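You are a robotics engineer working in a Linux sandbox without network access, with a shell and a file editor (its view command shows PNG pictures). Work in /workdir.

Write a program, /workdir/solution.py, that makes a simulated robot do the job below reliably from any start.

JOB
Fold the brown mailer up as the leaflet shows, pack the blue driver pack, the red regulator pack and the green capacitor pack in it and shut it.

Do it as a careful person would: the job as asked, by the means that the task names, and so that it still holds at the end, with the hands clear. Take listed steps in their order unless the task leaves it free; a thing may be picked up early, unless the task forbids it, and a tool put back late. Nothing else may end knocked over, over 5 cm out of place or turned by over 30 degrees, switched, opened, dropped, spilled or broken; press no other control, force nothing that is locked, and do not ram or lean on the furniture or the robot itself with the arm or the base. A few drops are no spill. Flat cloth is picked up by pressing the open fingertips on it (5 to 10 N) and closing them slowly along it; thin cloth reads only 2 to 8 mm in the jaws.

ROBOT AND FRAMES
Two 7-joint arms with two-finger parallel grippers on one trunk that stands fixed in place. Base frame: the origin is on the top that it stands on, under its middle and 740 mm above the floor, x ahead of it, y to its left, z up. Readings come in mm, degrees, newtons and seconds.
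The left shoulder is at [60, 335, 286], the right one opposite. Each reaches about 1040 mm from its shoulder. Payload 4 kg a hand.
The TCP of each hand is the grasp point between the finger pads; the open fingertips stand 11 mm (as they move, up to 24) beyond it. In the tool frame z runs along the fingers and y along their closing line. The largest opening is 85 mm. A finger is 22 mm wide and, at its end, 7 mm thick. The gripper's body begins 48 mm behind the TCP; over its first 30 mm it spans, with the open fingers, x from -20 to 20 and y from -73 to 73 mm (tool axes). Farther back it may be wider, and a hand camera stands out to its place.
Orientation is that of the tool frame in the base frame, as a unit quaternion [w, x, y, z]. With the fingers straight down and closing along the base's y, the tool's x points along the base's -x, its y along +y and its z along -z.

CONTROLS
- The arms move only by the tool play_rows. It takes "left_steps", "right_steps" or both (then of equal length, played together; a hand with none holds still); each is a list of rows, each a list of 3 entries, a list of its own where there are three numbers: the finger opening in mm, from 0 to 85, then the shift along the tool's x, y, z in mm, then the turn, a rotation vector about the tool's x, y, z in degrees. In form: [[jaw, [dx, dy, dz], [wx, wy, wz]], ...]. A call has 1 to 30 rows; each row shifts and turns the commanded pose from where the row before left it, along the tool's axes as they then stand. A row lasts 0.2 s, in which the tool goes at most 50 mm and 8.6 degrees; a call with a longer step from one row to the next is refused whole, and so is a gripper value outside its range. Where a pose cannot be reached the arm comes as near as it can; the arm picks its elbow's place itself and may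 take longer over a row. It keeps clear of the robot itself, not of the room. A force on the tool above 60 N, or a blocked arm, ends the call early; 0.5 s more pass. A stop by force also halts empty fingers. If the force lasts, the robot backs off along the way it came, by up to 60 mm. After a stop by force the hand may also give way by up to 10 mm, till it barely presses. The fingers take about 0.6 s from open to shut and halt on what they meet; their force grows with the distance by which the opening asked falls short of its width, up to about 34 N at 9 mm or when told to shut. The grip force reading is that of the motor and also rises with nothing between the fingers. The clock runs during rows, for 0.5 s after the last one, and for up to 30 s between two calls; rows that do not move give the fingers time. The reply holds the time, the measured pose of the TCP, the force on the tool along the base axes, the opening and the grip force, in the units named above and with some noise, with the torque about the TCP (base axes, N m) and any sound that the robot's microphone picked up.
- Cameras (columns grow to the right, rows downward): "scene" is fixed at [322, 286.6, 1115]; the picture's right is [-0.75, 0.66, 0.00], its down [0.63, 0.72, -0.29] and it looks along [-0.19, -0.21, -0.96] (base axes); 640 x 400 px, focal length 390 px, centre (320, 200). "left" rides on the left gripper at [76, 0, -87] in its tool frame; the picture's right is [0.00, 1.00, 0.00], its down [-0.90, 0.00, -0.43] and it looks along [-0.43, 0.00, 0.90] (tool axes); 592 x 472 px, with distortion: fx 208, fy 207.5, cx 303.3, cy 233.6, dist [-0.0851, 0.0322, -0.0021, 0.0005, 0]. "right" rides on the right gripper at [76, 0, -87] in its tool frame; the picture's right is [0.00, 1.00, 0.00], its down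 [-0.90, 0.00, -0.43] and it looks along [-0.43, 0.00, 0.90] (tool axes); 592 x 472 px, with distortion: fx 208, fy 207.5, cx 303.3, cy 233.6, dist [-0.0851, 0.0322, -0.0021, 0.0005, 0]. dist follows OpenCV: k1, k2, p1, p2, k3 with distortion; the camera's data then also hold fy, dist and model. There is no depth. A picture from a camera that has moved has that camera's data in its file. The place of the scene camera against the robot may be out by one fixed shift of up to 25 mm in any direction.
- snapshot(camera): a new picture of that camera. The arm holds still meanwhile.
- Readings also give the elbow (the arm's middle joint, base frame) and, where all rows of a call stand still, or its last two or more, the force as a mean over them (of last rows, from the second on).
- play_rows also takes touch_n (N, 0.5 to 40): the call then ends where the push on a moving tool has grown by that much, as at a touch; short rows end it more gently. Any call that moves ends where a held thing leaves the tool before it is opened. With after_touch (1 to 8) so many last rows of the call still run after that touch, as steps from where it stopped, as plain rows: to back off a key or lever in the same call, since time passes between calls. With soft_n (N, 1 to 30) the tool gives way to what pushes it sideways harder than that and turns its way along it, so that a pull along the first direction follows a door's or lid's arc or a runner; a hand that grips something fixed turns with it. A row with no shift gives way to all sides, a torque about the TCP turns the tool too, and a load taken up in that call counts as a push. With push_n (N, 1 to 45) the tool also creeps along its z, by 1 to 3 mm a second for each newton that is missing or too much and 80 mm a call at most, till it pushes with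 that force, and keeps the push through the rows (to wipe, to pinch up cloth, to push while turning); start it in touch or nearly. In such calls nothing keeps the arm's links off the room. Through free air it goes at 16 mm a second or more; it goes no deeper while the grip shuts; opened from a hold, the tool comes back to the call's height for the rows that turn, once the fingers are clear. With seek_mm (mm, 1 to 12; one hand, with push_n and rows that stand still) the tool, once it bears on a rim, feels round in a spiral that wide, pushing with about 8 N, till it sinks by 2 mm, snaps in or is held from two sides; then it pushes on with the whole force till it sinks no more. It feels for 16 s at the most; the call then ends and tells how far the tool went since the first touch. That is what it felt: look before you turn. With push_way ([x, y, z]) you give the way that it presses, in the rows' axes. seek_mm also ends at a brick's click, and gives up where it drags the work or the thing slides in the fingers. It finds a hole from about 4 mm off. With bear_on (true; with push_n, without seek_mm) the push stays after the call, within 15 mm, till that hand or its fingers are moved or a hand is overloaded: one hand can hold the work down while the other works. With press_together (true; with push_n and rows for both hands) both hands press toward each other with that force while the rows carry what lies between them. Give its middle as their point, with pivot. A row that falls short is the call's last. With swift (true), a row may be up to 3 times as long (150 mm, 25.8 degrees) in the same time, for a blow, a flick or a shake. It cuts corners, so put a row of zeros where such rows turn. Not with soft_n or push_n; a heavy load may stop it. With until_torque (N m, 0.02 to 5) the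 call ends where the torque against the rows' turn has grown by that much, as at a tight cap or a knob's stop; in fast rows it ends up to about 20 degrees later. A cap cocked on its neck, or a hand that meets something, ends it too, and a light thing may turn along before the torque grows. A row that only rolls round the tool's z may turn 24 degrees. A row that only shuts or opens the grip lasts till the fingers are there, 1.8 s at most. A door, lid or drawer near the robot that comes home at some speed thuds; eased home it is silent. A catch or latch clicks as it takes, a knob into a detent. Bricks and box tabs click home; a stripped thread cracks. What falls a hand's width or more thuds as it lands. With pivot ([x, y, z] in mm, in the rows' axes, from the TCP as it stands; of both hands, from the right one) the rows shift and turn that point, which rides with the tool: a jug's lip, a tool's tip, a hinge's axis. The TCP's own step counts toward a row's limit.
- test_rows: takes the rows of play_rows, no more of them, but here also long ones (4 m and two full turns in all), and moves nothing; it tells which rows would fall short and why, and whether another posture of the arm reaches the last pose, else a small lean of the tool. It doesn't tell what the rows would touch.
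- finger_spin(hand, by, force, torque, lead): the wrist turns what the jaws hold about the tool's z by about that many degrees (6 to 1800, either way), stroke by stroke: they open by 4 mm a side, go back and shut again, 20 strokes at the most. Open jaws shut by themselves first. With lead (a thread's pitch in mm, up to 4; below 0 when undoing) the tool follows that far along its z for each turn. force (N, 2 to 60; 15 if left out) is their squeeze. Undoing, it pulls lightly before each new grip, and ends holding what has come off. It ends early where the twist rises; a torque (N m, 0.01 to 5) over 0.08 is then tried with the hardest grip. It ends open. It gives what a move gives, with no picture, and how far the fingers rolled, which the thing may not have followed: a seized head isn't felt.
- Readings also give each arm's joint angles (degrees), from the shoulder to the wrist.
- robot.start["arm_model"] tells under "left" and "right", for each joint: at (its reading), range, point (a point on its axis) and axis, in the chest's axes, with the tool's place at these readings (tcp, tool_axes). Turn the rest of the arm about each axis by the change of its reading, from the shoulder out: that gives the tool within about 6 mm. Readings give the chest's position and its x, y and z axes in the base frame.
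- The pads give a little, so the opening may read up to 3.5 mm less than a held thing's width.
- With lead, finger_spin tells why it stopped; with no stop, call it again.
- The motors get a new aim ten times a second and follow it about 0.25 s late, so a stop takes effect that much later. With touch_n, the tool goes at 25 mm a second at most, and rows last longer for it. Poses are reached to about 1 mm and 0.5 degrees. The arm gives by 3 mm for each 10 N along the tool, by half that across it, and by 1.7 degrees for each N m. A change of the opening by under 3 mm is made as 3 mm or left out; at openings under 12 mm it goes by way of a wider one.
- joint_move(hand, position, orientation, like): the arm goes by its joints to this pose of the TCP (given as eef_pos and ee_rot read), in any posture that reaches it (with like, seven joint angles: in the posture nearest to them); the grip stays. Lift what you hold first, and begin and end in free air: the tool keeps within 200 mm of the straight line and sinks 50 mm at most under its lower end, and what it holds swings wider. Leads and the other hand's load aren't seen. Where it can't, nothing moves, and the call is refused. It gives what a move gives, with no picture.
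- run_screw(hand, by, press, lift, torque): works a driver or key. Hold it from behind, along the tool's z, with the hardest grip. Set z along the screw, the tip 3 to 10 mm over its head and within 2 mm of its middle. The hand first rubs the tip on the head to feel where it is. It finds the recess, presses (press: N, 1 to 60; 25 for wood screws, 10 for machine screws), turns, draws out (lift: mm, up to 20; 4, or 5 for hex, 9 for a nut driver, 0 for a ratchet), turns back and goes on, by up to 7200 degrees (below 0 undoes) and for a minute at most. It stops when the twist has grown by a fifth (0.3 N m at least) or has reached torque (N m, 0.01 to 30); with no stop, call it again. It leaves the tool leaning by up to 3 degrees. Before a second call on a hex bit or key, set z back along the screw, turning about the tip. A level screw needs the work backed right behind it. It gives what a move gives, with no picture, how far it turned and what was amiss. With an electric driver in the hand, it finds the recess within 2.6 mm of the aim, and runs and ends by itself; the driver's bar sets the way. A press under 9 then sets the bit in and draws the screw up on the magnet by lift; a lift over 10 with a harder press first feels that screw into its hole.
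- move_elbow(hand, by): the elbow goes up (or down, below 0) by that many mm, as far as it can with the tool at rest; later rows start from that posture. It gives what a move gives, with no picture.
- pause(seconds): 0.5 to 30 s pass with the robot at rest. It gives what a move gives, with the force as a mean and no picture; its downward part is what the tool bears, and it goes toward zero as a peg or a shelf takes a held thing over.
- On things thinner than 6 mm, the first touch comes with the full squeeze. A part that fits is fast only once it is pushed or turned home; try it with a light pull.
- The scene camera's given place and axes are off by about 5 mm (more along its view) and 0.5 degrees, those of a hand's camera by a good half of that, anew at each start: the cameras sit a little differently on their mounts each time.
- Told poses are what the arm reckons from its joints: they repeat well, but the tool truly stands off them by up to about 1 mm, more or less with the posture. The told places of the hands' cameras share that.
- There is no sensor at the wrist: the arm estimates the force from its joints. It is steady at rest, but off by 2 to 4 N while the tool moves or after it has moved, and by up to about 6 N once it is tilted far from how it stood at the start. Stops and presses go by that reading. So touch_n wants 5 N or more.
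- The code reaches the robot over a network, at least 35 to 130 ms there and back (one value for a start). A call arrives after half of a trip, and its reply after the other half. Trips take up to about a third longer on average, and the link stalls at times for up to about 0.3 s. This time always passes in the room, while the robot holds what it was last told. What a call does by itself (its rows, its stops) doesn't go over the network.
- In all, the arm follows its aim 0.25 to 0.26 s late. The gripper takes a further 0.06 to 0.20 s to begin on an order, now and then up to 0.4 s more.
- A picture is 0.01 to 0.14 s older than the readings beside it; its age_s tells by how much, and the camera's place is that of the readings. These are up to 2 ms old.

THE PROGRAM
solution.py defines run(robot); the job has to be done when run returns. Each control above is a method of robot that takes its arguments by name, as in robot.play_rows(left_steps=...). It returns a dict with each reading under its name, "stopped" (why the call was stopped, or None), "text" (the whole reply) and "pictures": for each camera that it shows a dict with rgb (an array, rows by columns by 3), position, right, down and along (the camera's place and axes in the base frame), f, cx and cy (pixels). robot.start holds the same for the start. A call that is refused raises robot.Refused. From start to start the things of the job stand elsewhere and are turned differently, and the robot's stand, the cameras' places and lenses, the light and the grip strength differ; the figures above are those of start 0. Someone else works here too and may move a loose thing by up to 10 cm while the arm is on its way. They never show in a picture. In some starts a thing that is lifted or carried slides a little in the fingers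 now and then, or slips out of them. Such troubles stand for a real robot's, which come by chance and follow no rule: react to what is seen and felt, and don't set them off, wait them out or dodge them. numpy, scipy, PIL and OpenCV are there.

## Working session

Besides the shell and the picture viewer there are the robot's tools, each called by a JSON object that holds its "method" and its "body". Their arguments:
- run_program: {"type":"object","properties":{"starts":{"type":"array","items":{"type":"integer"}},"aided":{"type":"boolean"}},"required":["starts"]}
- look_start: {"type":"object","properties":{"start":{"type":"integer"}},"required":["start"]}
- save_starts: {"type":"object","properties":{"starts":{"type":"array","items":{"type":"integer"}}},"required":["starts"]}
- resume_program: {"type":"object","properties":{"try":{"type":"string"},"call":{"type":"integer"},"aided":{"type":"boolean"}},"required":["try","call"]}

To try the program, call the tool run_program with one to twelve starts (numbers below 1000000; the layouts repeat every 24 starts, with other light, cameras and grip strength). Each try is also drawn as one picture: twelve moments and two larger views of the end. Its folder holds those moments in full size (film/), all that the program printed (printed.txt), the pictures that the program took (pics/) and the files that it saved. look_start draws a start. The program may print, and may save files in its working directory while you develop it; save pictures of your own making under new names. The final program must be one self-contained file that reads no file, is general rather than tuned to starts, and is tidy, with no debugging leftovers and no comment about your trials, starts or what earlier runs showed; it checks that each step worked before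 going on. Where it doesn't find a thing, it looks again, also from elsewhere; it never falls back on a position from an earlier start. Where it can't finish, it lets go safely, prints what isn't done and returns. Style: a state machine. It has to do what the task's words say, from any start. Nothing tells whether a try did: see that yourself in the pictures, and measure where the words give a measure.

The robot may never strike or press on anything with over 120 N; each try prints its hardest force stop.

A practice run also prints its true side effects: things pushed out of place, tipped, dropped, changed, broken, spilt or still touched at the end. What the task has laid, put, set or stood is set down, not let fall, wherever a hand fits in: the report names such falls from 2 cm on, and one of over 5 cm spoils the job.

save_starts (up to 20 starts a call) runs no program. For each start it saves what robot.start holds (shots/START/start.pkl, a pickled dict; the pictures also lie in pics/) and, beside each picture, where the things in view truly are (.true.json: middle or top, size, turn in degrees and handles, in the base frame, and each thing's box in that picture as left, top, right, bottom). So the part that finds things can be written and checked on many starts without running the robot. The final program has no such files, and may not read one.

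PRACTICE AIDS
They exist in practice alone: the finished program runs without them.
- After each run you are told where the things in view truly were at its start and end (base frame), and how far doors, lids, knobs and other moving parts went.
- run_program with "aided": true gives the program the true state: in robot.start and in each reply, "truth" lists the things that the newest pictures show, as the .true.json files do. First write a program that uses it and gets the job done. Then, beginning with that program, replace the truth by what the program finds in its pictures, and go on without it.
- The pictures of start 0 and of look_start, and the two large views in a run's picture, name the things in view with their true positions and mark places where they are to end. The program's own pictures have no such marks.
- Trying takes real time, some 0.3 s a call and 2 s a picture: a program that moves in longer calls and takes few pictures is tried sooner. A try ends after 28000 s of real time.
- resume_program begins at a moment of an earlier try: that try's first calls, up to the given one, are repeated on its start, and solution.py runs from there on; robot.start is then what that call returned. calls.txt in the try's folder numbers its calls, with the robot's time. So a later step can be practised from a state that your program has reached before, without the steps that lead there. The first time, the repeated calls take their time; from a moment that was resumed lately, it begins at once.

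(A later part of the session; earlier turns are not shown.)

```bash
cd /workdir; ls; ls dev runs; cat dev/a_geom.py dev/b_kin.py
```

```text
dev
pics
runs
shots
solution.py
start0
tmp
dev:
__pycache__
a_geom.py
b_kin.py
lib0.py
maps.py
vis0.py

runs:
002_start1
004_start15
005_start15
006_start15
007_start15
008_start15
009_start15
010_start15
011_start0
012_start0
import cv2
import numpy as np
from scipy.spatial.transform import Rotation

HANDS = ("left", "right")
OTHER = {"left": "right", "right": "left"}
SIDE = {"left": 1, "right": -1}
EX, EY, EZ = np.eye(3)


# ---------------------------------------------------------------- geometry

def vec(*values):
    return np.array(values, float)


def unit(v):
    return np.asarray(v, float) / np.linalg.norm(v)


def turn(axis, degrees):
    return Rotation.from_rotvec(unit(axis) * np.radians(degrees)).as_matrix()


def cos(degrees):
    return np.cos(np.radians(degrees))


def sin(degrees):
    return np.sin(np.radians(degrees))


def wrap(degrees):
    return (degrees + 180.0) % 360.0 - 180.0


def upright(camera_side):
    """Tool orientation with the fingers straight down and the camera on the given side."""
    x = unit([camera_side[0], camera_side[1], 0.0])
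    return np.column_stack([x, np.cross(-EZ, x), -EZ])


def lean(toward, degrees):
    """Rotation that tips the wrist of an upright hand toward a level direction."""
    return turn(np.cross(EZ, toward), degrees)


class Place:
    """A frame lying on the table: origin and turn about the vertical."""

    def __init__(self, x, y, yaw):
        self.x, self.y, self.yaw = float(x), float(y), float(yaw)
        self.origin = vec(x, y, 0)
        self.axes = turn(EZ, yaw)

    def to_base(self, points):
        return np.asarray(points, float) @ self.axes.T + self.origin

    def from_base(self, points):
        return (np.asarray(points, float) - self.origin) @ self.axes

    def poses(self, path):
        return [Pose(self.to_base(p.at), self.axes @ p.axes, p.jaw, p.rows) for p in path]

    def __repr__(self):
        return f"({self.x:.1f}, {self.y:.1f}, {self.yaw:.1f} deg)"


class Pose:
    """A waypoint of a hand: TCP, tool axes, opening, and the least number of rows to get there."""

    def __init__(self, at, axes, jaw, rows=1):
        self.at, self.axes, self.jaw, self.rows = np.asarray(at, float), axes, float(jaw), rows

    def moved(self, shift=(0, 0, 0), jaw=None, rows=1):
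        return Pose(self.at + np.asarray(shift, float), self.axes, self.jaw if jaw is None else jaw, rows)

    def back(self, distance, jaw=None, rows=1):
        return self.moved(-distance * self.axes[:, 2], jaw, rows)


FINGER_HALF_WIDTH = 11.0
FINGER_THICKNESS = 7.5


def tip_reach(jaw):
    """How far the fingertips stand beyond the TCP at this opening."""
    return np.sqrt(57.15 ** 2 - (jaw / 2 - 5.3) ** 2) - 32.9


def tip_corners(axes, jaw, finger=None):
    """Corners of the fingertips' ends from the TCP; `finger` is a direction that picks one of the two."""
    sides = (-1, 1) if finger is None else (np.sign(axes[:, 1] @ finger),)
    corners = [(sx * FINGER_HALF_WIDTH, sy * (jaw / 2 + t), tip_reach(jaw))
               for sx in (-1, 1) for sy in sides for t in (0, FINGER_THICKNESS)]
    return np.array(corners) @ axes.T


def tip_at(point, axes, jaw=0.0, toward=(), finger=None, rows=1):
    """The pose that puts the middle of the fingertip at `point`, or, along each of the
    mutually square directions in `toward`, its foremost corner."""
    corners = tip_corners(axes, jaw, finger)
    offset = corners.mean(0)
    for direction in toward:
        offset = offset + direction * ((corners @ direction).max() - offset @ direction)
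    return Pose(np.asarray(point, float) - offset, axes, jaw, rows)


def between(a, b, share):
    spin = Rotation.from_matrix(a.axes.T @ b.axes).as_rotvec()
    return Pose(a.at + share * (b.at - a.at), a.axes @ Rotation.from_rotvec(share * spin).as_matrix(),
                a.jaw + share * (b.jaw - a.jaw))


def spread(start, path, step, swing):
    """The path cut into steps of at most `step` mm and `swing` degrees."""
    poses = []
    for goal in path:
        angle = np.degrees(Rotation.from_matrix(start.axes.T @ goal.axes).magnitude())
        count = int(max(goal.rows, np.ceil(np.linalg.norm(goal.at - start.at) / step), np.ceil(angle / swing)))
        for i in range(1, count + 1):
            poses.append(between(start, goal, i / count).moved(jaw=goal.jaw))
        start = goal
    return poses


# ---------------------------------------------------------------- arm model

class Arm:
    """Shoulder-elbow-wrist model of one arm, for choosing among ways to do a step."""

    def __init__(self, hand, start):
        model = start["arm_model"][hand]
        points = np.array(model["point"]) + np.array(start["chest position"])
        tcp = np.array(model["tcp"]) + np.array(start["chest position"])
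        self.hand = hand
        self.shoulder = vec(points[0][0], points[0][1], points[1][2])
        self.upper = np.linalg.norm(points[3] - points[1])
        self.fore = np.linalg.norm(points[5] - points[3])
        self.tool = np.linalg.norm(tcp - points[5])
        self.low, self.high = np.array(model["range"], float).T
        mirror = -np.sign(model["axis"][0][2])
        self.signs = np.array([mirror, 1, mirror, 1, mirror, 1, mirror])
        self.roll_zero = 0.0
        tool_axes = np.array(model["tool_axes"]).T
        joints, _, _ = self.solve(tcp[None], tool_axes[None], np.array([self.swivel(points[3], points[5])]))
        self.roll_zero = 90.0 * np.round((model["at"][6] - joints[0, 0, 6]) * mirror / 90.0)

    def elbow_axes(self, wrist):
        along = wrist - self.shoulder
        reach = np.linalg.norm(along, axis=-1, keepdims=True)
        along = along / reach
        up = EZ - along * along[..., 2:]
        up = up / np.linalg.norm(up, axis=-1, keepdims=True)
        return reach, along, up, np.cross(up, along)

    def swivel(self, elbow, wrist):
        _, _, up, left = self.elbow_axes(wrist)
        return np.degrees(np.arctan2((elbow - self.shoulder) @ left, (elbow - self.shoulder) @ up))

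    def solve(self, at, axes, swivels):
        """Joint readings, elbows and wrists for n poses and k elbow swivels (arrays of n by k)."""
        wrist = at - self.tool * axes[:, :, 2]
        reach, along, up, left = (a[:, None] for a in self.elbow_axes(wrist))
        share = np.clip((self.upper ** 2 + reach ** 2 - self.fore ** 2) / (2 * self.upper * reach), -1, 1)
        out = cos(swivels)[None, :, None] * up + sin(swivels)[None, :, None] * left
        upper = share * along + np.sqrt(1 - share ** 2) * out
        elbow = self.shoulder + self.upper * upper
        wrist = np.broadcast_to(wrist[:, None], elbow.shape)
        fore = wrist - elbow
        stretch = np.linalg.norm(fore, axis=-1) - self.fore
        fore = fore / np.linalg.norm(fore, axis=-1, keepdims=True)
        x, y, z = (np.broadcast_to(e, elbow.shape) for e in (EX, EY, EZ))
        angles = []
        for link in (upper, fore, np.broadcast_to(axes[:, None, :, 2], elbow.shape)):
            roll = np.arctan2((link * y).sum(-1), (link * x).sum(-1))[..., None]
            pitch = np.arccos(np.clip((link * z).sum(-1), -1, 1))[..., None]
            x, y = np.cos(roll) * x + np.sin(roll) * y, np.cos(roll) * y - np.sin(roll) * x
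            x, z = np.cos(pitch) * x - np.sin(pitch) * z, link
            angles += [roll, pitch]
        tool_x = axes[:, None, :, 0]
        angles.append(np.arctan2((tool_x * y).sum(-1), (tool_x * x).sum(-1))[..., None])
        joints = np.degrees(np.concatenate(angles, -1))
        joints[..., 0] *= -1
        joints[..., 6] += self.roll_zero
        joints = wrap(joints) * self.signs
        joints[..., 3] -= np.maximum(stretch, 0)
        return joints, elbow, wrist
```

```bash
cd /workdir; cat dev/lib0.py dev/vis0.py; cat solution.py; ls start0/pics shots/17 shots/17/pics
```

```text
import numpy as np, cv2, pickle, time
from scipy.spatial.transform import Rotation as Rot

def quat2R(q): return Rot.from_quat([q[1],q[2],q[3],q[0]]).as_matrix()
def R2quat(R):
    q=Rot.from_matrix(R).as_quat(); return [float(q[3]),float(q[0]),float(q[1]),float(q[2])]
def Rz(d): return Rot.from_euler('z',d,degrees=True).as_matrix()
def Ry(d): return Rot.from_euler('y',d,degrees=True).as_matrix()
def Rx(d): return Rot.from_euler('x',d,degrees=True).as_matrix()
def V(*a): return np.array(a,float)
def unit(v): v=np.asarray(v,float); return v/np.linalg.norm(v)
def frame(z,x):
    z=unit(z); x=np.asarray(x,float); x=unit(x-z*(x@z)); return np.column_stack([x,np.cross(z,x),z])
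DOWN=np.diag([-1.,1,-1])

class Bot:
    def __init__(s,robot):
        s.r=robot; s.last=robot.start; s.cmd={}; s.jaw={}; s.truth={}
        for h in('left','right'):
            s.cmd[h]=s.pose(h); s.jaw[h]=min(85,max(0,s.last[h+'_grip_width']))
        s.note(robot.start)
    def note(s,rep):
        s.last={**s.last,**rep}
        for t in rep.get('truth',[]) or []:
            if isinstance(t,dict): s.truth[t['name']]=t
        return rep
    def pose(s,h): return np.array(s.last[h+'_eef_pos'],float),quat2R(s.last[h+'_ee_rot'])
    def rows(s,h,way,n=None,step=40,turn=7.5):
        p,R=s.cmd[h]; out=[]; jaw=s.jaw[h]
        for w in way:
            p1=p if w[0] is None else np.asarray(w[0],float); R1=R if w[1] is None else w[1]
            if len(w)>2 and w[2] is not None: jaw=w[2]
            rv=Rot.from_matrix(R.T@R1).as_rotvec()
            k=max(1,int(np.ceil(np.linalg.norm(p1-p)/step)),int(np.ceil(np.degrees(np.linalg.norm(rv))/turn)))
            if len(w)>3: k=max(k,w[3])
            for i in range(k):
                Ri=R@Rot.from_rotvec(rv*i/k).as_matrix()
                out.append([float(jaw),(Ri.T@(p1-p)/k).tolist(),np.degrees(rv/k).tolist()])
            p,R=p1,R1
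        return out,(p,R),jaw
    def go(s,left=None,right=None,step=40,turn=7.5,**kw):
        rows={}; ends={}
        for h,w in(('left',left),('right',right)):
            if w is not None:
                rows[h],ends[h],s.jaw[h]=s.rows(h,w,step=step,turn=turn)
        n=max(len(r) for r in rows.values())
        for h in rows: rows[h]+=[[s.jaw[h],[0,0,0],[0,0,0]]]*(n-len(rows[h]))
        for i in range(0,n,30):
            rep=s.note(s.r.play_rows(**{h+'_steps':rows[h][i:i+30] for h in rows},**kw))
            if rep['stopped']: break
        for h in rows:
            s.cmd[h]=s.pose(h) if rep['stopped'] else ends[h]
            e=np.linalg.norm(s.pose(h)[0]-ends[h][0])
            if e>10 and not rep['stopped']: log('  off',h,round(e,1),rep['text'].split('chest axes')[1][60:])
        if rep['stopped']: log('  stopped:',rep['stopped'][:110])
        return rep
    def one(s,h,way,**kw): return s.go(**{h:way},**kw)
    def snap(s,c): return s.note(s.r.snapshot(camera=c))['pictures'][c]
    def mailer(s):
        t=s.truth['brown mailer']; return V(t['centre'][0],t['centre'][1],0),Rz(t['yaw'])
    def angles(s):
        return {k[13:]:v['now'] for k,v in s.truth.items() if 'now' in v and k.startswith('brown mailer')}

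LOG=None
def log(*a):
    global LOG
    if LOG is None: LOG=open('log.txt','w')
    print(*a,file=LOG); LOG.flush()
np.set_printoptions(precision=1,suppress=True,linewidth=200)
SHORT={'front wall':'F','back wall':'B','left front ear':'lfe','right front ear':'rfe','left back ear':'lbe','right back ear':'rbe','left outer wall':'lo','right outer wall':'ro','left wall top':'lt','right wall top':'rt','left inner wall':'li','right inner wall':'ri','lid':'L','tuck flap':'T','left lid wing':'lw','right lid wing':'rw'}
def status(b,tag,o=None,M=None):
    now={t['name']:t for t in b.last.get('truth',[])}
    ang=' '.join('%s=%d'%(v,now['brown mailer '+k]['now']) for k,v in SHORT.items() if 'brown mailer '+k in now and abs(now['brown mailer '+k]['now'])>0.6)
    m=now.get('brown mailer')
    M=np.eye(3) if M is None else M; o=V(0,0,0) if o is None else o
    hs=' '.join('%s%s F%s g%.0f'%(h[0].upper(),M.T@(b.pose(h)[0]-o),M.T@np.array(b.last[h+'_wrist_force']),b.last[h+'_grip_width']) for h in('left','right'))
    snd=[l for l in b.last['text'].split('\n') if 'sound' in l or 'heard' in l]
    log('%5.1f %-10s'%(b.last['t'],tag),hs,'|',(m['centre'],m['yaw'],m['tilt']) if m else None,ang,*snd)
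import numpy as np, cv2
def project(p,P):
    P=np.asarray(P,float); d=P-p['position']
    z=d@p['along']; x=d@p['right']/z; y=d@p['down']/z
    if 'dist' in p:
        k1,k2,p1,p2,k3=p['dist']; r2=x*x+y*y; f=1+k1*r2+k2*r2**2+k3*r2**3
        x,y=x*f+2*p1*x*y+p2*(r2+2*x*x), y*f+p1*(r2+2*y*y)+2*p2*x*y
    u=p['cx']+p['f']*x; v=p['cy']+p.get('fy',p['f'])*y
    bad=z<5
    return np.stack([np.where(bad,-1e3,u),np.where(bad,-1e3,v)],-1)
def ortho(p,o,M,x0,x1,y0,y1,s=2,z=3):
    xs=np.arange(x0,x1,1/s); ys=np.arange(y1,y0,-1/s)
    X,Y=np.meshgrid(xs,ys); P=o+np.stack([X,Y,0*X+z],-1)@M.T
    uv=project(p,P).astype(np.float32)
    return cv2.remap(p['rgb'],uv[...,0],uv[...,1],cv2.INTER_CUBIC)
import sys; sys.path.insert(0,'/workdir/dev')
from lib0 import *
def run(robot):
    b=Bot(robot)
    st=lambda t:status(b,t)
    b.snap('scene')
    R0=Rz(-19)@DOWN
    for name,R,jaw,low,depth,step in(('open20',R0,85,V(0,0,11),7,10),('closed',R0,0,V(0,0,24),3,10),('tiltY',R0@Ry(20),85,V(-11,0,11),3,10),('tiltX',R0@Rx(25),0,V(0,8,24),3,10),('slow',R0,85,V(0,0,11),3,2),('light',R0,85,V(0,0,11),1,10)):
        o=V(*b.truth['brown mailer']['centre'][:2],3)
        zlow=max((R@V(sx*11,sy*abs(low[1]),low[2]))[2]*-1 for sx in(-1,1) for sy in(-1,1))
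        P=lambda x,y,z:(o+V(x,y,z+zlow),R,jaw)
        b.go(right=[(b.cmd['right'][0]+V(0,0,20),None),P(0,0,20)+(3,)])
        b.go(right=[P(0,0,-depth)],step=8); st(name)
        b.go(right=[P(0,-40,-depth)],step=step); st(' -40')
        b.go(right=[P(0,0,-depth)],step=step); st(' 0')
shots/17:
pics
start.pkl

shots/17/pics:
000_left.json
000_left.png
000_left.true.json
000_right.json
000_right.png
000_right.true.json
000_scene.json
000_scene.png
000_scene.true.json

start0/pics:
000_left.json
000_left.png
000_right.json
000_right.png
000_scene.json
000_scene.png
```

View /workdir/start0/pics/000_scene.png

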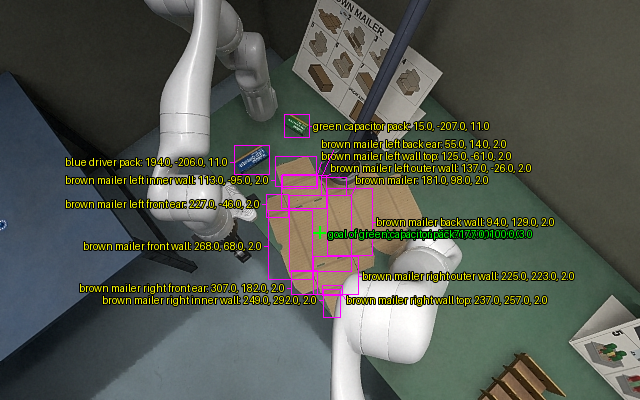

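```bash
cd /workdir; ls pics tmp | head -80; cat shots/17/pics/000_scene.true.json | head -c 5000; ls runs/010_start15 runs/010_start15/*/ | head -50
```

```text
pics:

tmp:
a.png
b.png
leaf.png
m0.png
m1.png
m2.png
m3.png
{"time_s": 0.0, "things": [{"name": "brown mailer", "centre": [248.0, -1.0, 2.0], "size": [196.0, 118.0, 3.0], "yaw": 77.0, "tilt": 0, "foot_top_z": [0.0, 3.0], "box": [347, 128, 460, 203]}, {"name": "blue driver pack", "centre": [242.0, -440.0, 11.0], "size": [100.0, 40.0, 22.0], "yaw": -122.0, "tilt": 0, "foot_top_z": [0.0, 22.0], "box": [207, 286, 269, 325]}, {"name": "brown mailer inside", "top": [244.0, 0.0, 3.0], "size": [152.0, 91.0], "yaw": 77.0}, {"name": "red regulator pack", "centre": [369.0, 340.0, 11.0], "size": [75.0, 46.0, 22.0], "yaw": -89.0, "tilt": 0, "foot_top_z": [0.0, 22.0], "box": [528, 76, 568, 113]}, {"name": "green capacitor pack", "centre": [194.0, -334.0, 11.0], "size": [70.0, 36.0, 22.0], "yaw": -9.0, "tilt": 0, "foot_top_z": [0.0, 22.0], "box": [245, 226, 284, 269]}, {"name": "brown mailer right front ear", "centre": [365.0, 96.0, 2.0], "handles": [[365.0, 117.0, 2.0]], "moves": "turns", "axis": [0.97, -0.23, 0.0], "pivot": [360.0, 70.0, 2.0], "now": -0.0, "shut_open": [90.0, 0.0], "box": [460, 147, 495, 180]}, {"name": "brown mailer left front ear", "centre": [309.0, -140.0, 2.0], "handles": [[300.0, -159.0, 2.0]], "moves": "turns", "axis": [-0.97, 0.23, 0.0], "pivot": [317.0, -115.0, 2.0], "now": -0.0, "shut_open": [90.0, 0.0], "box": [363, 203, 403, 235]}, {"name": "brown mailer left inner wall", "centre": [201.0, -201.0, 2.0], "handles": [[195.0, -225.0, 2.0]], "moves": "turns", "axis": [-0.97, 0.23, 0.0], "pivot": [209.0, -169.0, 2.0], "now": 0.0, "shut_open": [90.0, 0.0], "box": [290, 178, 345, 235]}, {"name": "brown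 mailer left wall top", "centre": [209.0, -165.0, 2.0], "moves": "turns", "axis": [-0.97, 0.23, 0.0], "pivot": [210.0, -162.0, 2.0], "now": 0.0, "shut_open": [90.0, 0.0], "box": [317, 176, 334, 198]}, {"name": "brown mailer front wall", "centre": [338.0, -22.0, 2.0], "moves": "turns", "axis": [-0.23, -0.97, 0.0], "pivot": [305.0, -15.0, 2.0], "now": 0.0, "shut_open": [90.0, 0.0], "box": [383, 158, 481, 228]}, {"name": "brown mailer left outer wall", "centre": [218.0, -130.0, 2.0], "moves": "turns", "axis": [-0.97, 0.23, 0.0], "pivot": [225.0, -97.0, 2.0], "now": -0.0, "shut_open": [90.0, 0.0], "box": [318, 160, 381, 213]}, {"name": "brown mailer right wall top", "centre": [287.0, 163.0, 2.0], "moves": "turns", "axis": [0.97, -0.23, 0.0], "pivot": [286.0, 160.0, 2.0], "now": 0.0, "shut_open": [90.0, 0.0], "box": [450, 105, 486, 141]}, {"name": "brown mailer right outer wall", "centre": [278.0, 127.0, 2.0], "moves": "turns", "axis": [0.97, -0.23, 0.0], "pivot": [271.0, 95.0, 2.0], "now": -0.0, "shut_open": [90.0, 0.0], "box": [431, 105, 486, 157]}, {"name": "brown mailer right inner wall", "centre": [295.0, 199.0, 2.0], "handles": [[301.0, 223.0, 2.0]], "moves": "turns", "axis": [0.97, -0.23, 0.0], "pivot": [287.0, 166.0, 2.0], "now": 0.0, "shut_open": [90.0, 0.0], "box": [452, 93, 509, 140]}, {"name": "brown mailer left back ear", "centre": [131.0, -98.0, 2.0], "handles": [[131.0, -119.0, 2.0]], "moves": "turns", "axis": [-0.97, 0.23, 0.0], "pivot": [135.0, -72.0, 2.0], "now": 0.0, "shut_open": [90.0, 0.0], "box": [312, 138, 347, 170]}]}runs/010_start15:
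calls.txt
film
film.png
log.txt
pics
printed.txt
solution.py

runs/010_start15/film/:
00_16s.png
01_22s.png
02_28s.png
03_42s.png
04_48s.png
05_48s.png
06_55s.png
07_63s.png
08_73s.png
09_100s.png
10_111s.png
11_111s.png

runs/010_start15/pics/:
052_scene.json
052_scene.png
053_right.json
053_right.png
054_left.json
054_left.png
```

View /workdir/tmp/leaf.png

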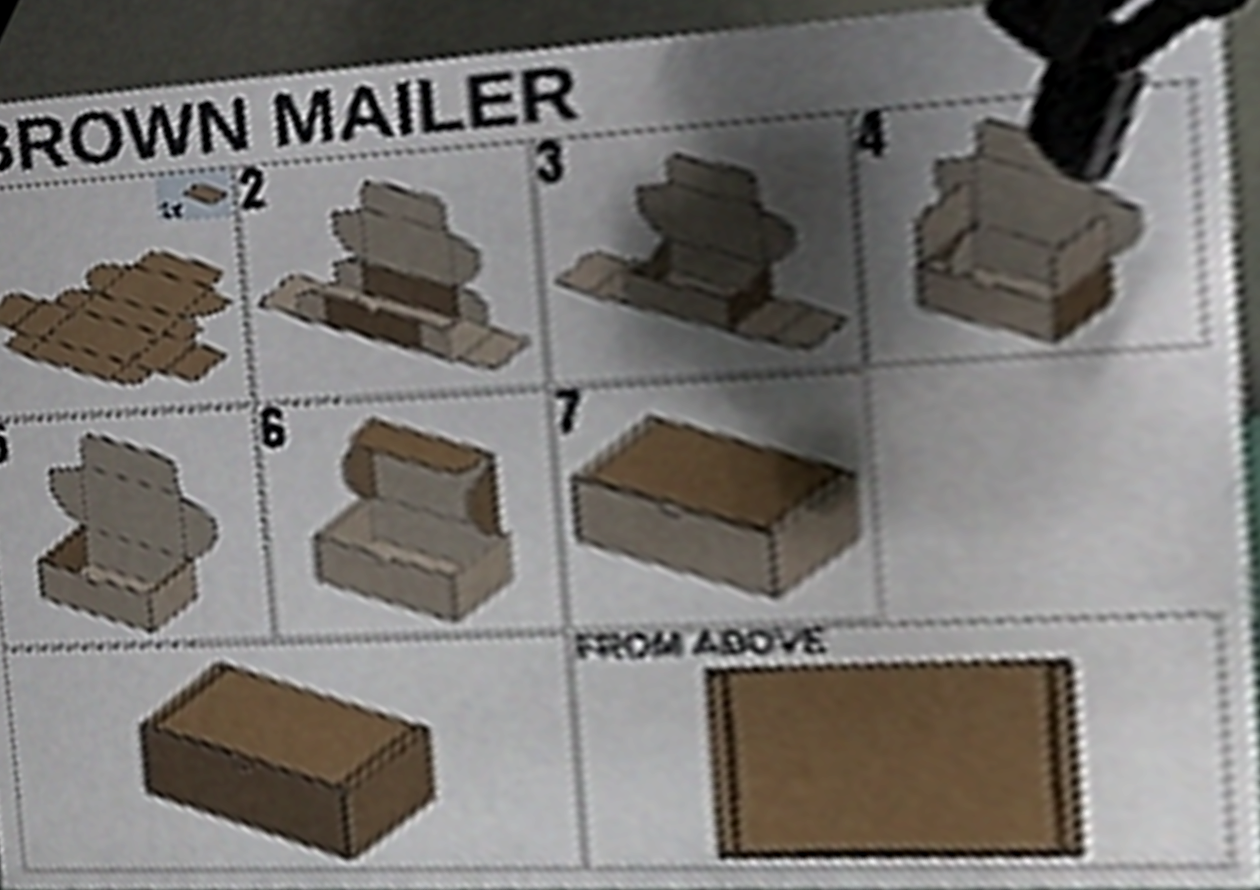

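```bash
cd /workdir; cat runs/009_start15/solution.py; cat runs/009_start15/log.txt; cat runs/010_start15/solution.py; cat runs/010_start15/log.txt
```

```text
import sys; sys.path.insert(0,'/workdir/dev')
from lib0 import *
def run(robot):
    b=Bot(robot)
    o,M=V(319,-114,0),Rz(74)
    W=lambda *p:o+M@V(*p)
    def tip(p,R,jaw=0): return (W(*p)-M@R@V(0,0,24),M@R,jaw)
    st=lambda t:status(b,t,o,M)
    RR=frame(V(0,0,-1),V(0,1,0))
    b.snap('scene');b.snap('right');b.snap('left')
    st('start')
    def at(a):
        c,s=np.cos(np.radians(a)),np.sin(np.radians(a))
        if a<90: return tip((-40,-59-67*c-1.5*s-11,max(0.5,min(48,67*s-10-a/4))),RR)
        return tip((-40,-59-50*c-1.5*s-11,1.5+50*s-1.5*c),RR)
    b.go(right=[tip((-40,-145,38),RR),tip((-40,-145,0.5),RR)]); st('up')
    for a in(10,20,30,40,50):
        w=at(a); b.go(right=[(w[0]+M@V(0,2.5,0),w[1])]); st('at%d'%a)
    b.go(right=[tip((-40,-140,3),RR)]); st('rel')
    for a in(70,90,110,130,150):
        b.go(right=[at(x) for x in range(20,a+1,10)]); st('at%d'%a)
        if a==90:
            b.note(robot.pause(seconds=1)); st('hold')
        b.go(right=[at(x) for x in range(a,19,-10)]+[tip((-40,-137,3),RR)]); st('rel')
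        if a in(90,150):
            b.note(robot.pause(seconds=4)); st('wait')
 16.9 start      L[-27.5  44.5  24.3] F[ 0.3  4.4 16.7] g0 R[ -40.8 -132.9   32.8] F[-2.1  3.   2.1] g0 | ([319.0, -114.0, 2.0], 74.0, 0) F=5
 18.0 up         L[-27.5  44.5  24.3] F[ 0.1  4.1 16.6] g0 R[ -40.3 -144.6   24.1] F[-0.7  2.3 -0.4] g0 | ([319.0, -114.0, 2.0], 74.0, 0) F=9
 18.8 at10       L[-27.5  44.4  24.3] F[ 0.2  4.2 16.6] g0 R[ -40.7 -135.1   24.6] F[ 0.4 -4.8 -1.4] g0 | ([319.0, -114.0, 2.0], 74.0, 0) F=10
 19.5 at20       L[-27.5  44.4  24.3] F[ 0.2  4.1 16.7] g0 R[ -40.6 -133.6   32.2] F[-1.5 -3.1 -2.9] g0 | ([319.0, -114.0, 2.0], 74.0, 0) F=16
 20.3 at30       L[-27.6  44.4  24.3] F[ 0.1  4.1 16.6] g0 R[ -40.5 -130.4   40.4] F[-3.6 -6.3 -1.2] g0 | ([319.0, -114.0, 2.0], 74.0, 0) F=23
 21.1 at40       L[-27.6  44.5  24.3] F[ 0.1  4.1 16.6] g0 R[ -40.3 -125.8   49.3] F[ -0.  -11.5   0.8] g0 | ([319.0, -114.0, 2.0], 74.0, 0) F=32
 21.9 at50       L[-27.6  44.6  24.3] F[ 0.1  4.4 16.7] g0 R[ -40.4 -120.4   56.5] F[ -1.5 -13.3   5.9] g0 | ([319.0, -114.0, 2.0], 74.0, 0) F=40
 22.6 rel        L[-27.6  44.7  24.3] F[ 0.1  4.5 16.7] g0 R[ -39.8 -139.5   26.9] F[0.4 1.9 0.7] g0 | ([318.0, -114.0, 2.0], 74.0, 0) F=16
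 24.4 at70       L[-27.7  44.6  24.3] F[ 0.1  4.3 16.7] g0 R[-39.9 -95.9  61. ] F[-0.  -2.5  2.2] g0 | ([318.0, -114.0, 2.0], 74.0, 0) F=67
 26.3 rel        L[-27.7  44.6  24.3] F[ 0.   4.3 16.5] g0 R[ -40.2 -136.8   26.9] F[-2.3  2.8  0.1] g0 | ([319.0, -114.0, 2.0], 74.0, 0) F=31
 28.4 at90       L[-27.7  44.6  24.5] F[ 0.1  4.4 17. ] g0 R[-40.  -71.7  75. ] F[-0.8 -1.1 -3.5] g0 | ([318.0, -114.0, 2.0], 74.0, 1) F=87 B=0
 30.0 hold       L[-27.7  44.6  24.5] F[ 0.1  4.4 16.9] g0 R[-40.  -71.7  74.9] F[-0.6 -0.8 -3.5] g0 | ([319.0, -114.0, 2.0], 74.0, 1) F=88 B=0
 32.4 rel        L[-27.7  44.5  24.3] F[-0.1  4.1 16.5] g0 R[ -39.8 -136.8   26.8] F[-1.2  2.  -1.7] g0 | ([319.0, -114.0, 2.0], 74.0, 0) F=45
 36.9 wait       L[-27.8  44.4  24.3] F[-0.2  3.9 16.5] g0 R[ -39.8 -136.9   26.8] F[-1.   1.9 -1.5] g0 | ([319.0, -114.0, 2.0], 74.0, 0) F=45
 39.4 at110      L[-27.8  44.4  24.5] F[-0.2  3.9 16.6] g0 R[-40.3 -54.9  72.5] F[-0.5 -4.4 -0.7] g0 | ([319.0, -114.0, 2.0], 74.0, 1) F=108
 42.2 rel        L[-27.9  44.2  24.3] F[-0.3  3.8 16.2] g0 R[ -40.5 -137.4   27. ] F[-0.3  3.6 -0.5] g0 | ([319.0, -114.0, 2.0], 74.0, 0) F=53
 45.1 at130      L[-27.9  44.2  24.3] F[-0.3  3.7 16.3] g0 R[-39.6 -39.4  65.6] F[-0.1 -2.4 -0.4] g0 | ([319.0, -114.0, 2.0], 74.0, 0) F=128
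 48.3 rel        L[-27.8  44.1  24.4] F[-0.3  3.7 16.2] g0 R[ -39.9 -137.    26.1] F[-1.2  2.6 -0.4] g0 | ([319.0, -114.0, 2.0], 74.0, 0) F=64
 51.6 at150      L[-27.9  44.1  24.3] F[-0.5  3.5 16. ] g0 R[-39.8 -31.2  56.8] F[-4.5 -5.6 11.9] g0 | ([319.0, -114.0, 2.0], 74.0, 0) F=141 lfe=-12 rfe=-12
 55.2 rel        L[-27.9  44.   24.4] F[-0.5  3.4 16.2] g0 R[ -40.5 -136.9   26.7] F[-1.3  4.   0.4] g0 | ([319.0, -114.0, 2.0], 74.0, 0) F=72 lfe=-3 rfe=-3
 59.7 wait       L[-27.8  43.7  24.3] F[-0.5  3.3 16.2] g0 R[ -40.4 -136.7   27. ] F[-1.2  3.9  0.5] g0 | ([319.0, -114.0, 2.0], 74.0, 0) F=72 lfe=-3 rfe=-3
import sys; sys.path.insert(0,'/workdir/dev')
from lib0 import *
def run(robot):
    b=Bot(robot)
    o,M=V(319,-114,0),Rz(74)
    W=lambda *p:o+M@V(*p)
    def tip(p,R,jaw=0): return (W(*p)-M@R@V(0,0,24),M@R,jaw)
    st=lambda t:status(b,t,o,M)
    RR=frame(V(0,0,-1),V(0,1,0))
    b.snap('scene');b.snap('right');b.snap('left')
    st('start')
    def at(a):
        c,s=np.cos(np.radians(a)),np.sin(np.radians(a))
        if a<90: return tip((-40,-59-67*c-1.5*s-11,max(0.5,min(48,67*s-10-a/4))),RR)
        return tip((-40,-59-50*c-1.5*s-11,1.5+50*s-1.5*c),RR)
    for T in(0,0,2,5,15,0):
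        b.go(right=[at(x) for x in range(50,131,10)]); st('at')
        if T: b.note(robot.pause(seconds=T)); st('hold%d'%T)
        b.go(right=[at(x) for x in range(130,49,-10)]); st('rel')
    b.note(robot.pause(seconds=10)); st('wait')
 48.3 start      L[-27.8  44.1  24.4] F[-0.3  3.7 16.2] g0 R[ -39.9 -137.    26.3] F[-1.2  2.6 -0.4] g0 | ([319.0, -114.0, 2.0], 74.0, 0) F=64
 50.8 at         L[-27.9  44.1  24.3] F[-0.4  3.5 16.2] g0 R[-39.9 -39.5  66.3] F[-2.3 -1.5  0.2] g0 | ([319.0, -114.0, 2.0], 74.0, 0) F=127
 53.1 rel        L[-27.9  44.   24.4] F[-0.5  3.5 16.1] g0 R[ -40.6 -114.    53.1] F[-1.1  3.4 -0.3] g0 | ([319.0, -114.0, 2.0], 74.0, 0) F=67
 55.5 at         L[-27.9  44.   24.3] F[-0.5  3.3 16.2] g0 R[-39.9 -39.   66. ] F[-0.2 -1.8  1.1] g0 | ([319.0, -114.0, 2.0], 74.0, 0) F=128
 57.8 rel        L[-27.9  44.   24.4] F[-0.6  3.4 16.1] g0 R[ -40.  -114.    53.3] F[-1.1  0.3 -0.5] g0 | ([319.0, -114.0, 2.0], 74.0, 0) F=69
 60.2 at         L[-28.   43.9  24.3] F[-0.5  3.2 16.2] g0 R[-40.  -39.6  66.4] F[-1.2 -1.4  0.2] g0 | ([319.0, -114.0, 2.0], 74.0, 0) F=127
 62.7 hold2      L[-28.   43.9  24.3] F[-0.6  3.3 16.1] g0 R[-40.  -39.4  66.3] F[-0.9 -1.1  0.4] g0 | ([319.0, -114.0, 2.0], 74.0, 0) F=127
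 65.1 rel        L[-28.   43.9  24.4] F[-0.7  3.1 16. ] g0 R[ -40.3 -114.    52.6] F[ 0.3  3.1 -2.6] g0 | ([319.0, -114.0, 2.0], 74.0, 0) F=73
 67.4 at         L[-28.   43.9  24.3] F[-0.7  3.  16. ] g0 R[-40.  -39.4  65.8] F[ 0.7 -0.6  2. ] g0 | ([319.0, -114.0, 2.0], 74.0, 0) F=128
 73.0 hold5      L[-28.   43.8  24.4] F[-0.6  3.2 16. ] g0 R[-40.1 -39.5  65.8] F[ 0.6 -0.3  2.3] g0 | ([319.0, -114.0, 2.0], 74.0, 0) F=128
 75.3 rel        L[-28.   43.8  24.4] F[-0.6  3.1 15.9] g0 R[ -40.5 -113.8   52.8] F[0.2 3.  0.8] g0 | ([319.0, -114.0, 2.0], 74.0, 0) F=75
 77.7 at         L[-28.   43.8  24.4] F[-0.7  3.  16. ] g0 R[-40.2 -39.4  66.1] F[-0.5 -0.8 -0.1] g0 | ([319.0, -114.0, 2.0], 74.0, 0) F=128
 93.2 hold15     L[-28.1  43.6  24.4] F[-0.7  2.9 15.8] g0 R[-40.3 -39.7  66.2] F[-0.1 -0.7  0.2] g0 | ([319.0, -114.0, 2.0], 74.0, 0) F=128
 95.5 rel        L[-28.1  43.5  24.4] F[-0.8  3.  15.7] g0 R[ -39.9 -113.8   53.2] F[-1.3  2.8  0.4] g0 | ([319.0, -114.0, 2.0], 74.0, 0) F=75
 97.9 at         L[-28.1  43.5  24.4] F[-0.8  2.9 15.7] g0 R[-39.8 -39.4  65.8] F[ 0.  -1.1  0.2] g0 | ([319.0, -114.0, 2.0], 74.0, 0) F=128
100.2 rel        L[-28.1  43.5  24.4] F[-0.8  2.9 15.7] g0 R[ -39.8 -113.    52.7] F[-1.2  3.7 -1.3] g0 | ([319.0, -114.0, 2.0], 74.0, 0) F=75
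110.8 wait       L[-28.1  43.1  24.3] F[-0.9  2.7 15.7] g0 R[ -39.8 -113.    52.9] F[-1.   3.7 -1. ] g0 | ([319.0, -114.0, 2.0], 74.0, 0) F=75
```

View /workdir/runs/010_start15/film.png

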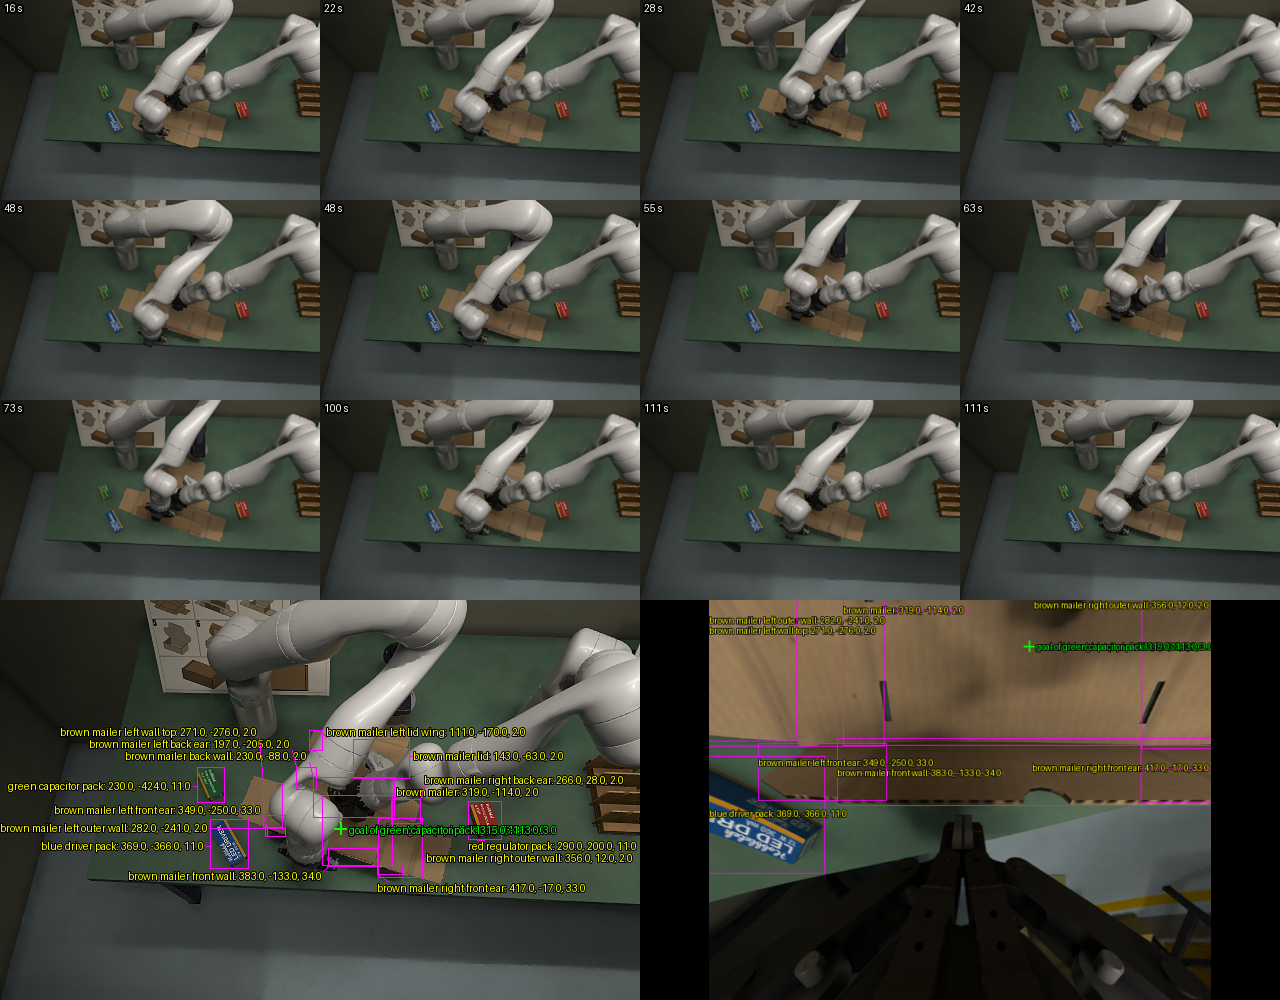

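```bash
cd /workdir; cat dev/maps.py
```

```text
import sys; sys.path.insert(0,'dev')
from vis0 import *; from lib0 import *
tiles=[]
for i in range(24):
    d=pickle.load(open(f'shots/{i}/start.pkl','rb'))
    s=0.23
    M=Rz(-90)  # image up = +x, image right = -y
    im=ortho(d['pictures']['scene'],V(0,0,0),M,-750,750,-350,750,s,0).copy()
    im=np.clip(im*(90/np.median(im[im.sum(2)>0])),0,255).astype('uint8')
    px=lambda x,y:(int((750-y)*s),int((750-x)*s))
    for x in range(-200,750,100): cv2.line(im,px(x,750),px(x,720 if x else 650),(255,255,0),1)
    for x in (300,400): cv2.line(im,px(x,750),px(x,-750),(255,255,0) if x==400 else (255,0,255),1)
    for c,r in(((0,0),45),((60,330),48),((60,-330),48)): cv2.circle(im,px(*c),int(r*s),(255,0,0),1)
    cv2.putText(im,str(i),(5,18),0,0.6,(255,255,255),2)
    tiles.append(im)
m=np.vstack([np.hstack(tiles[4*r:4*r+4]) for r in range(6)])
cv2.imwrite('tmp/a.png',m[:,:,::-1]); print(m.shape)
```

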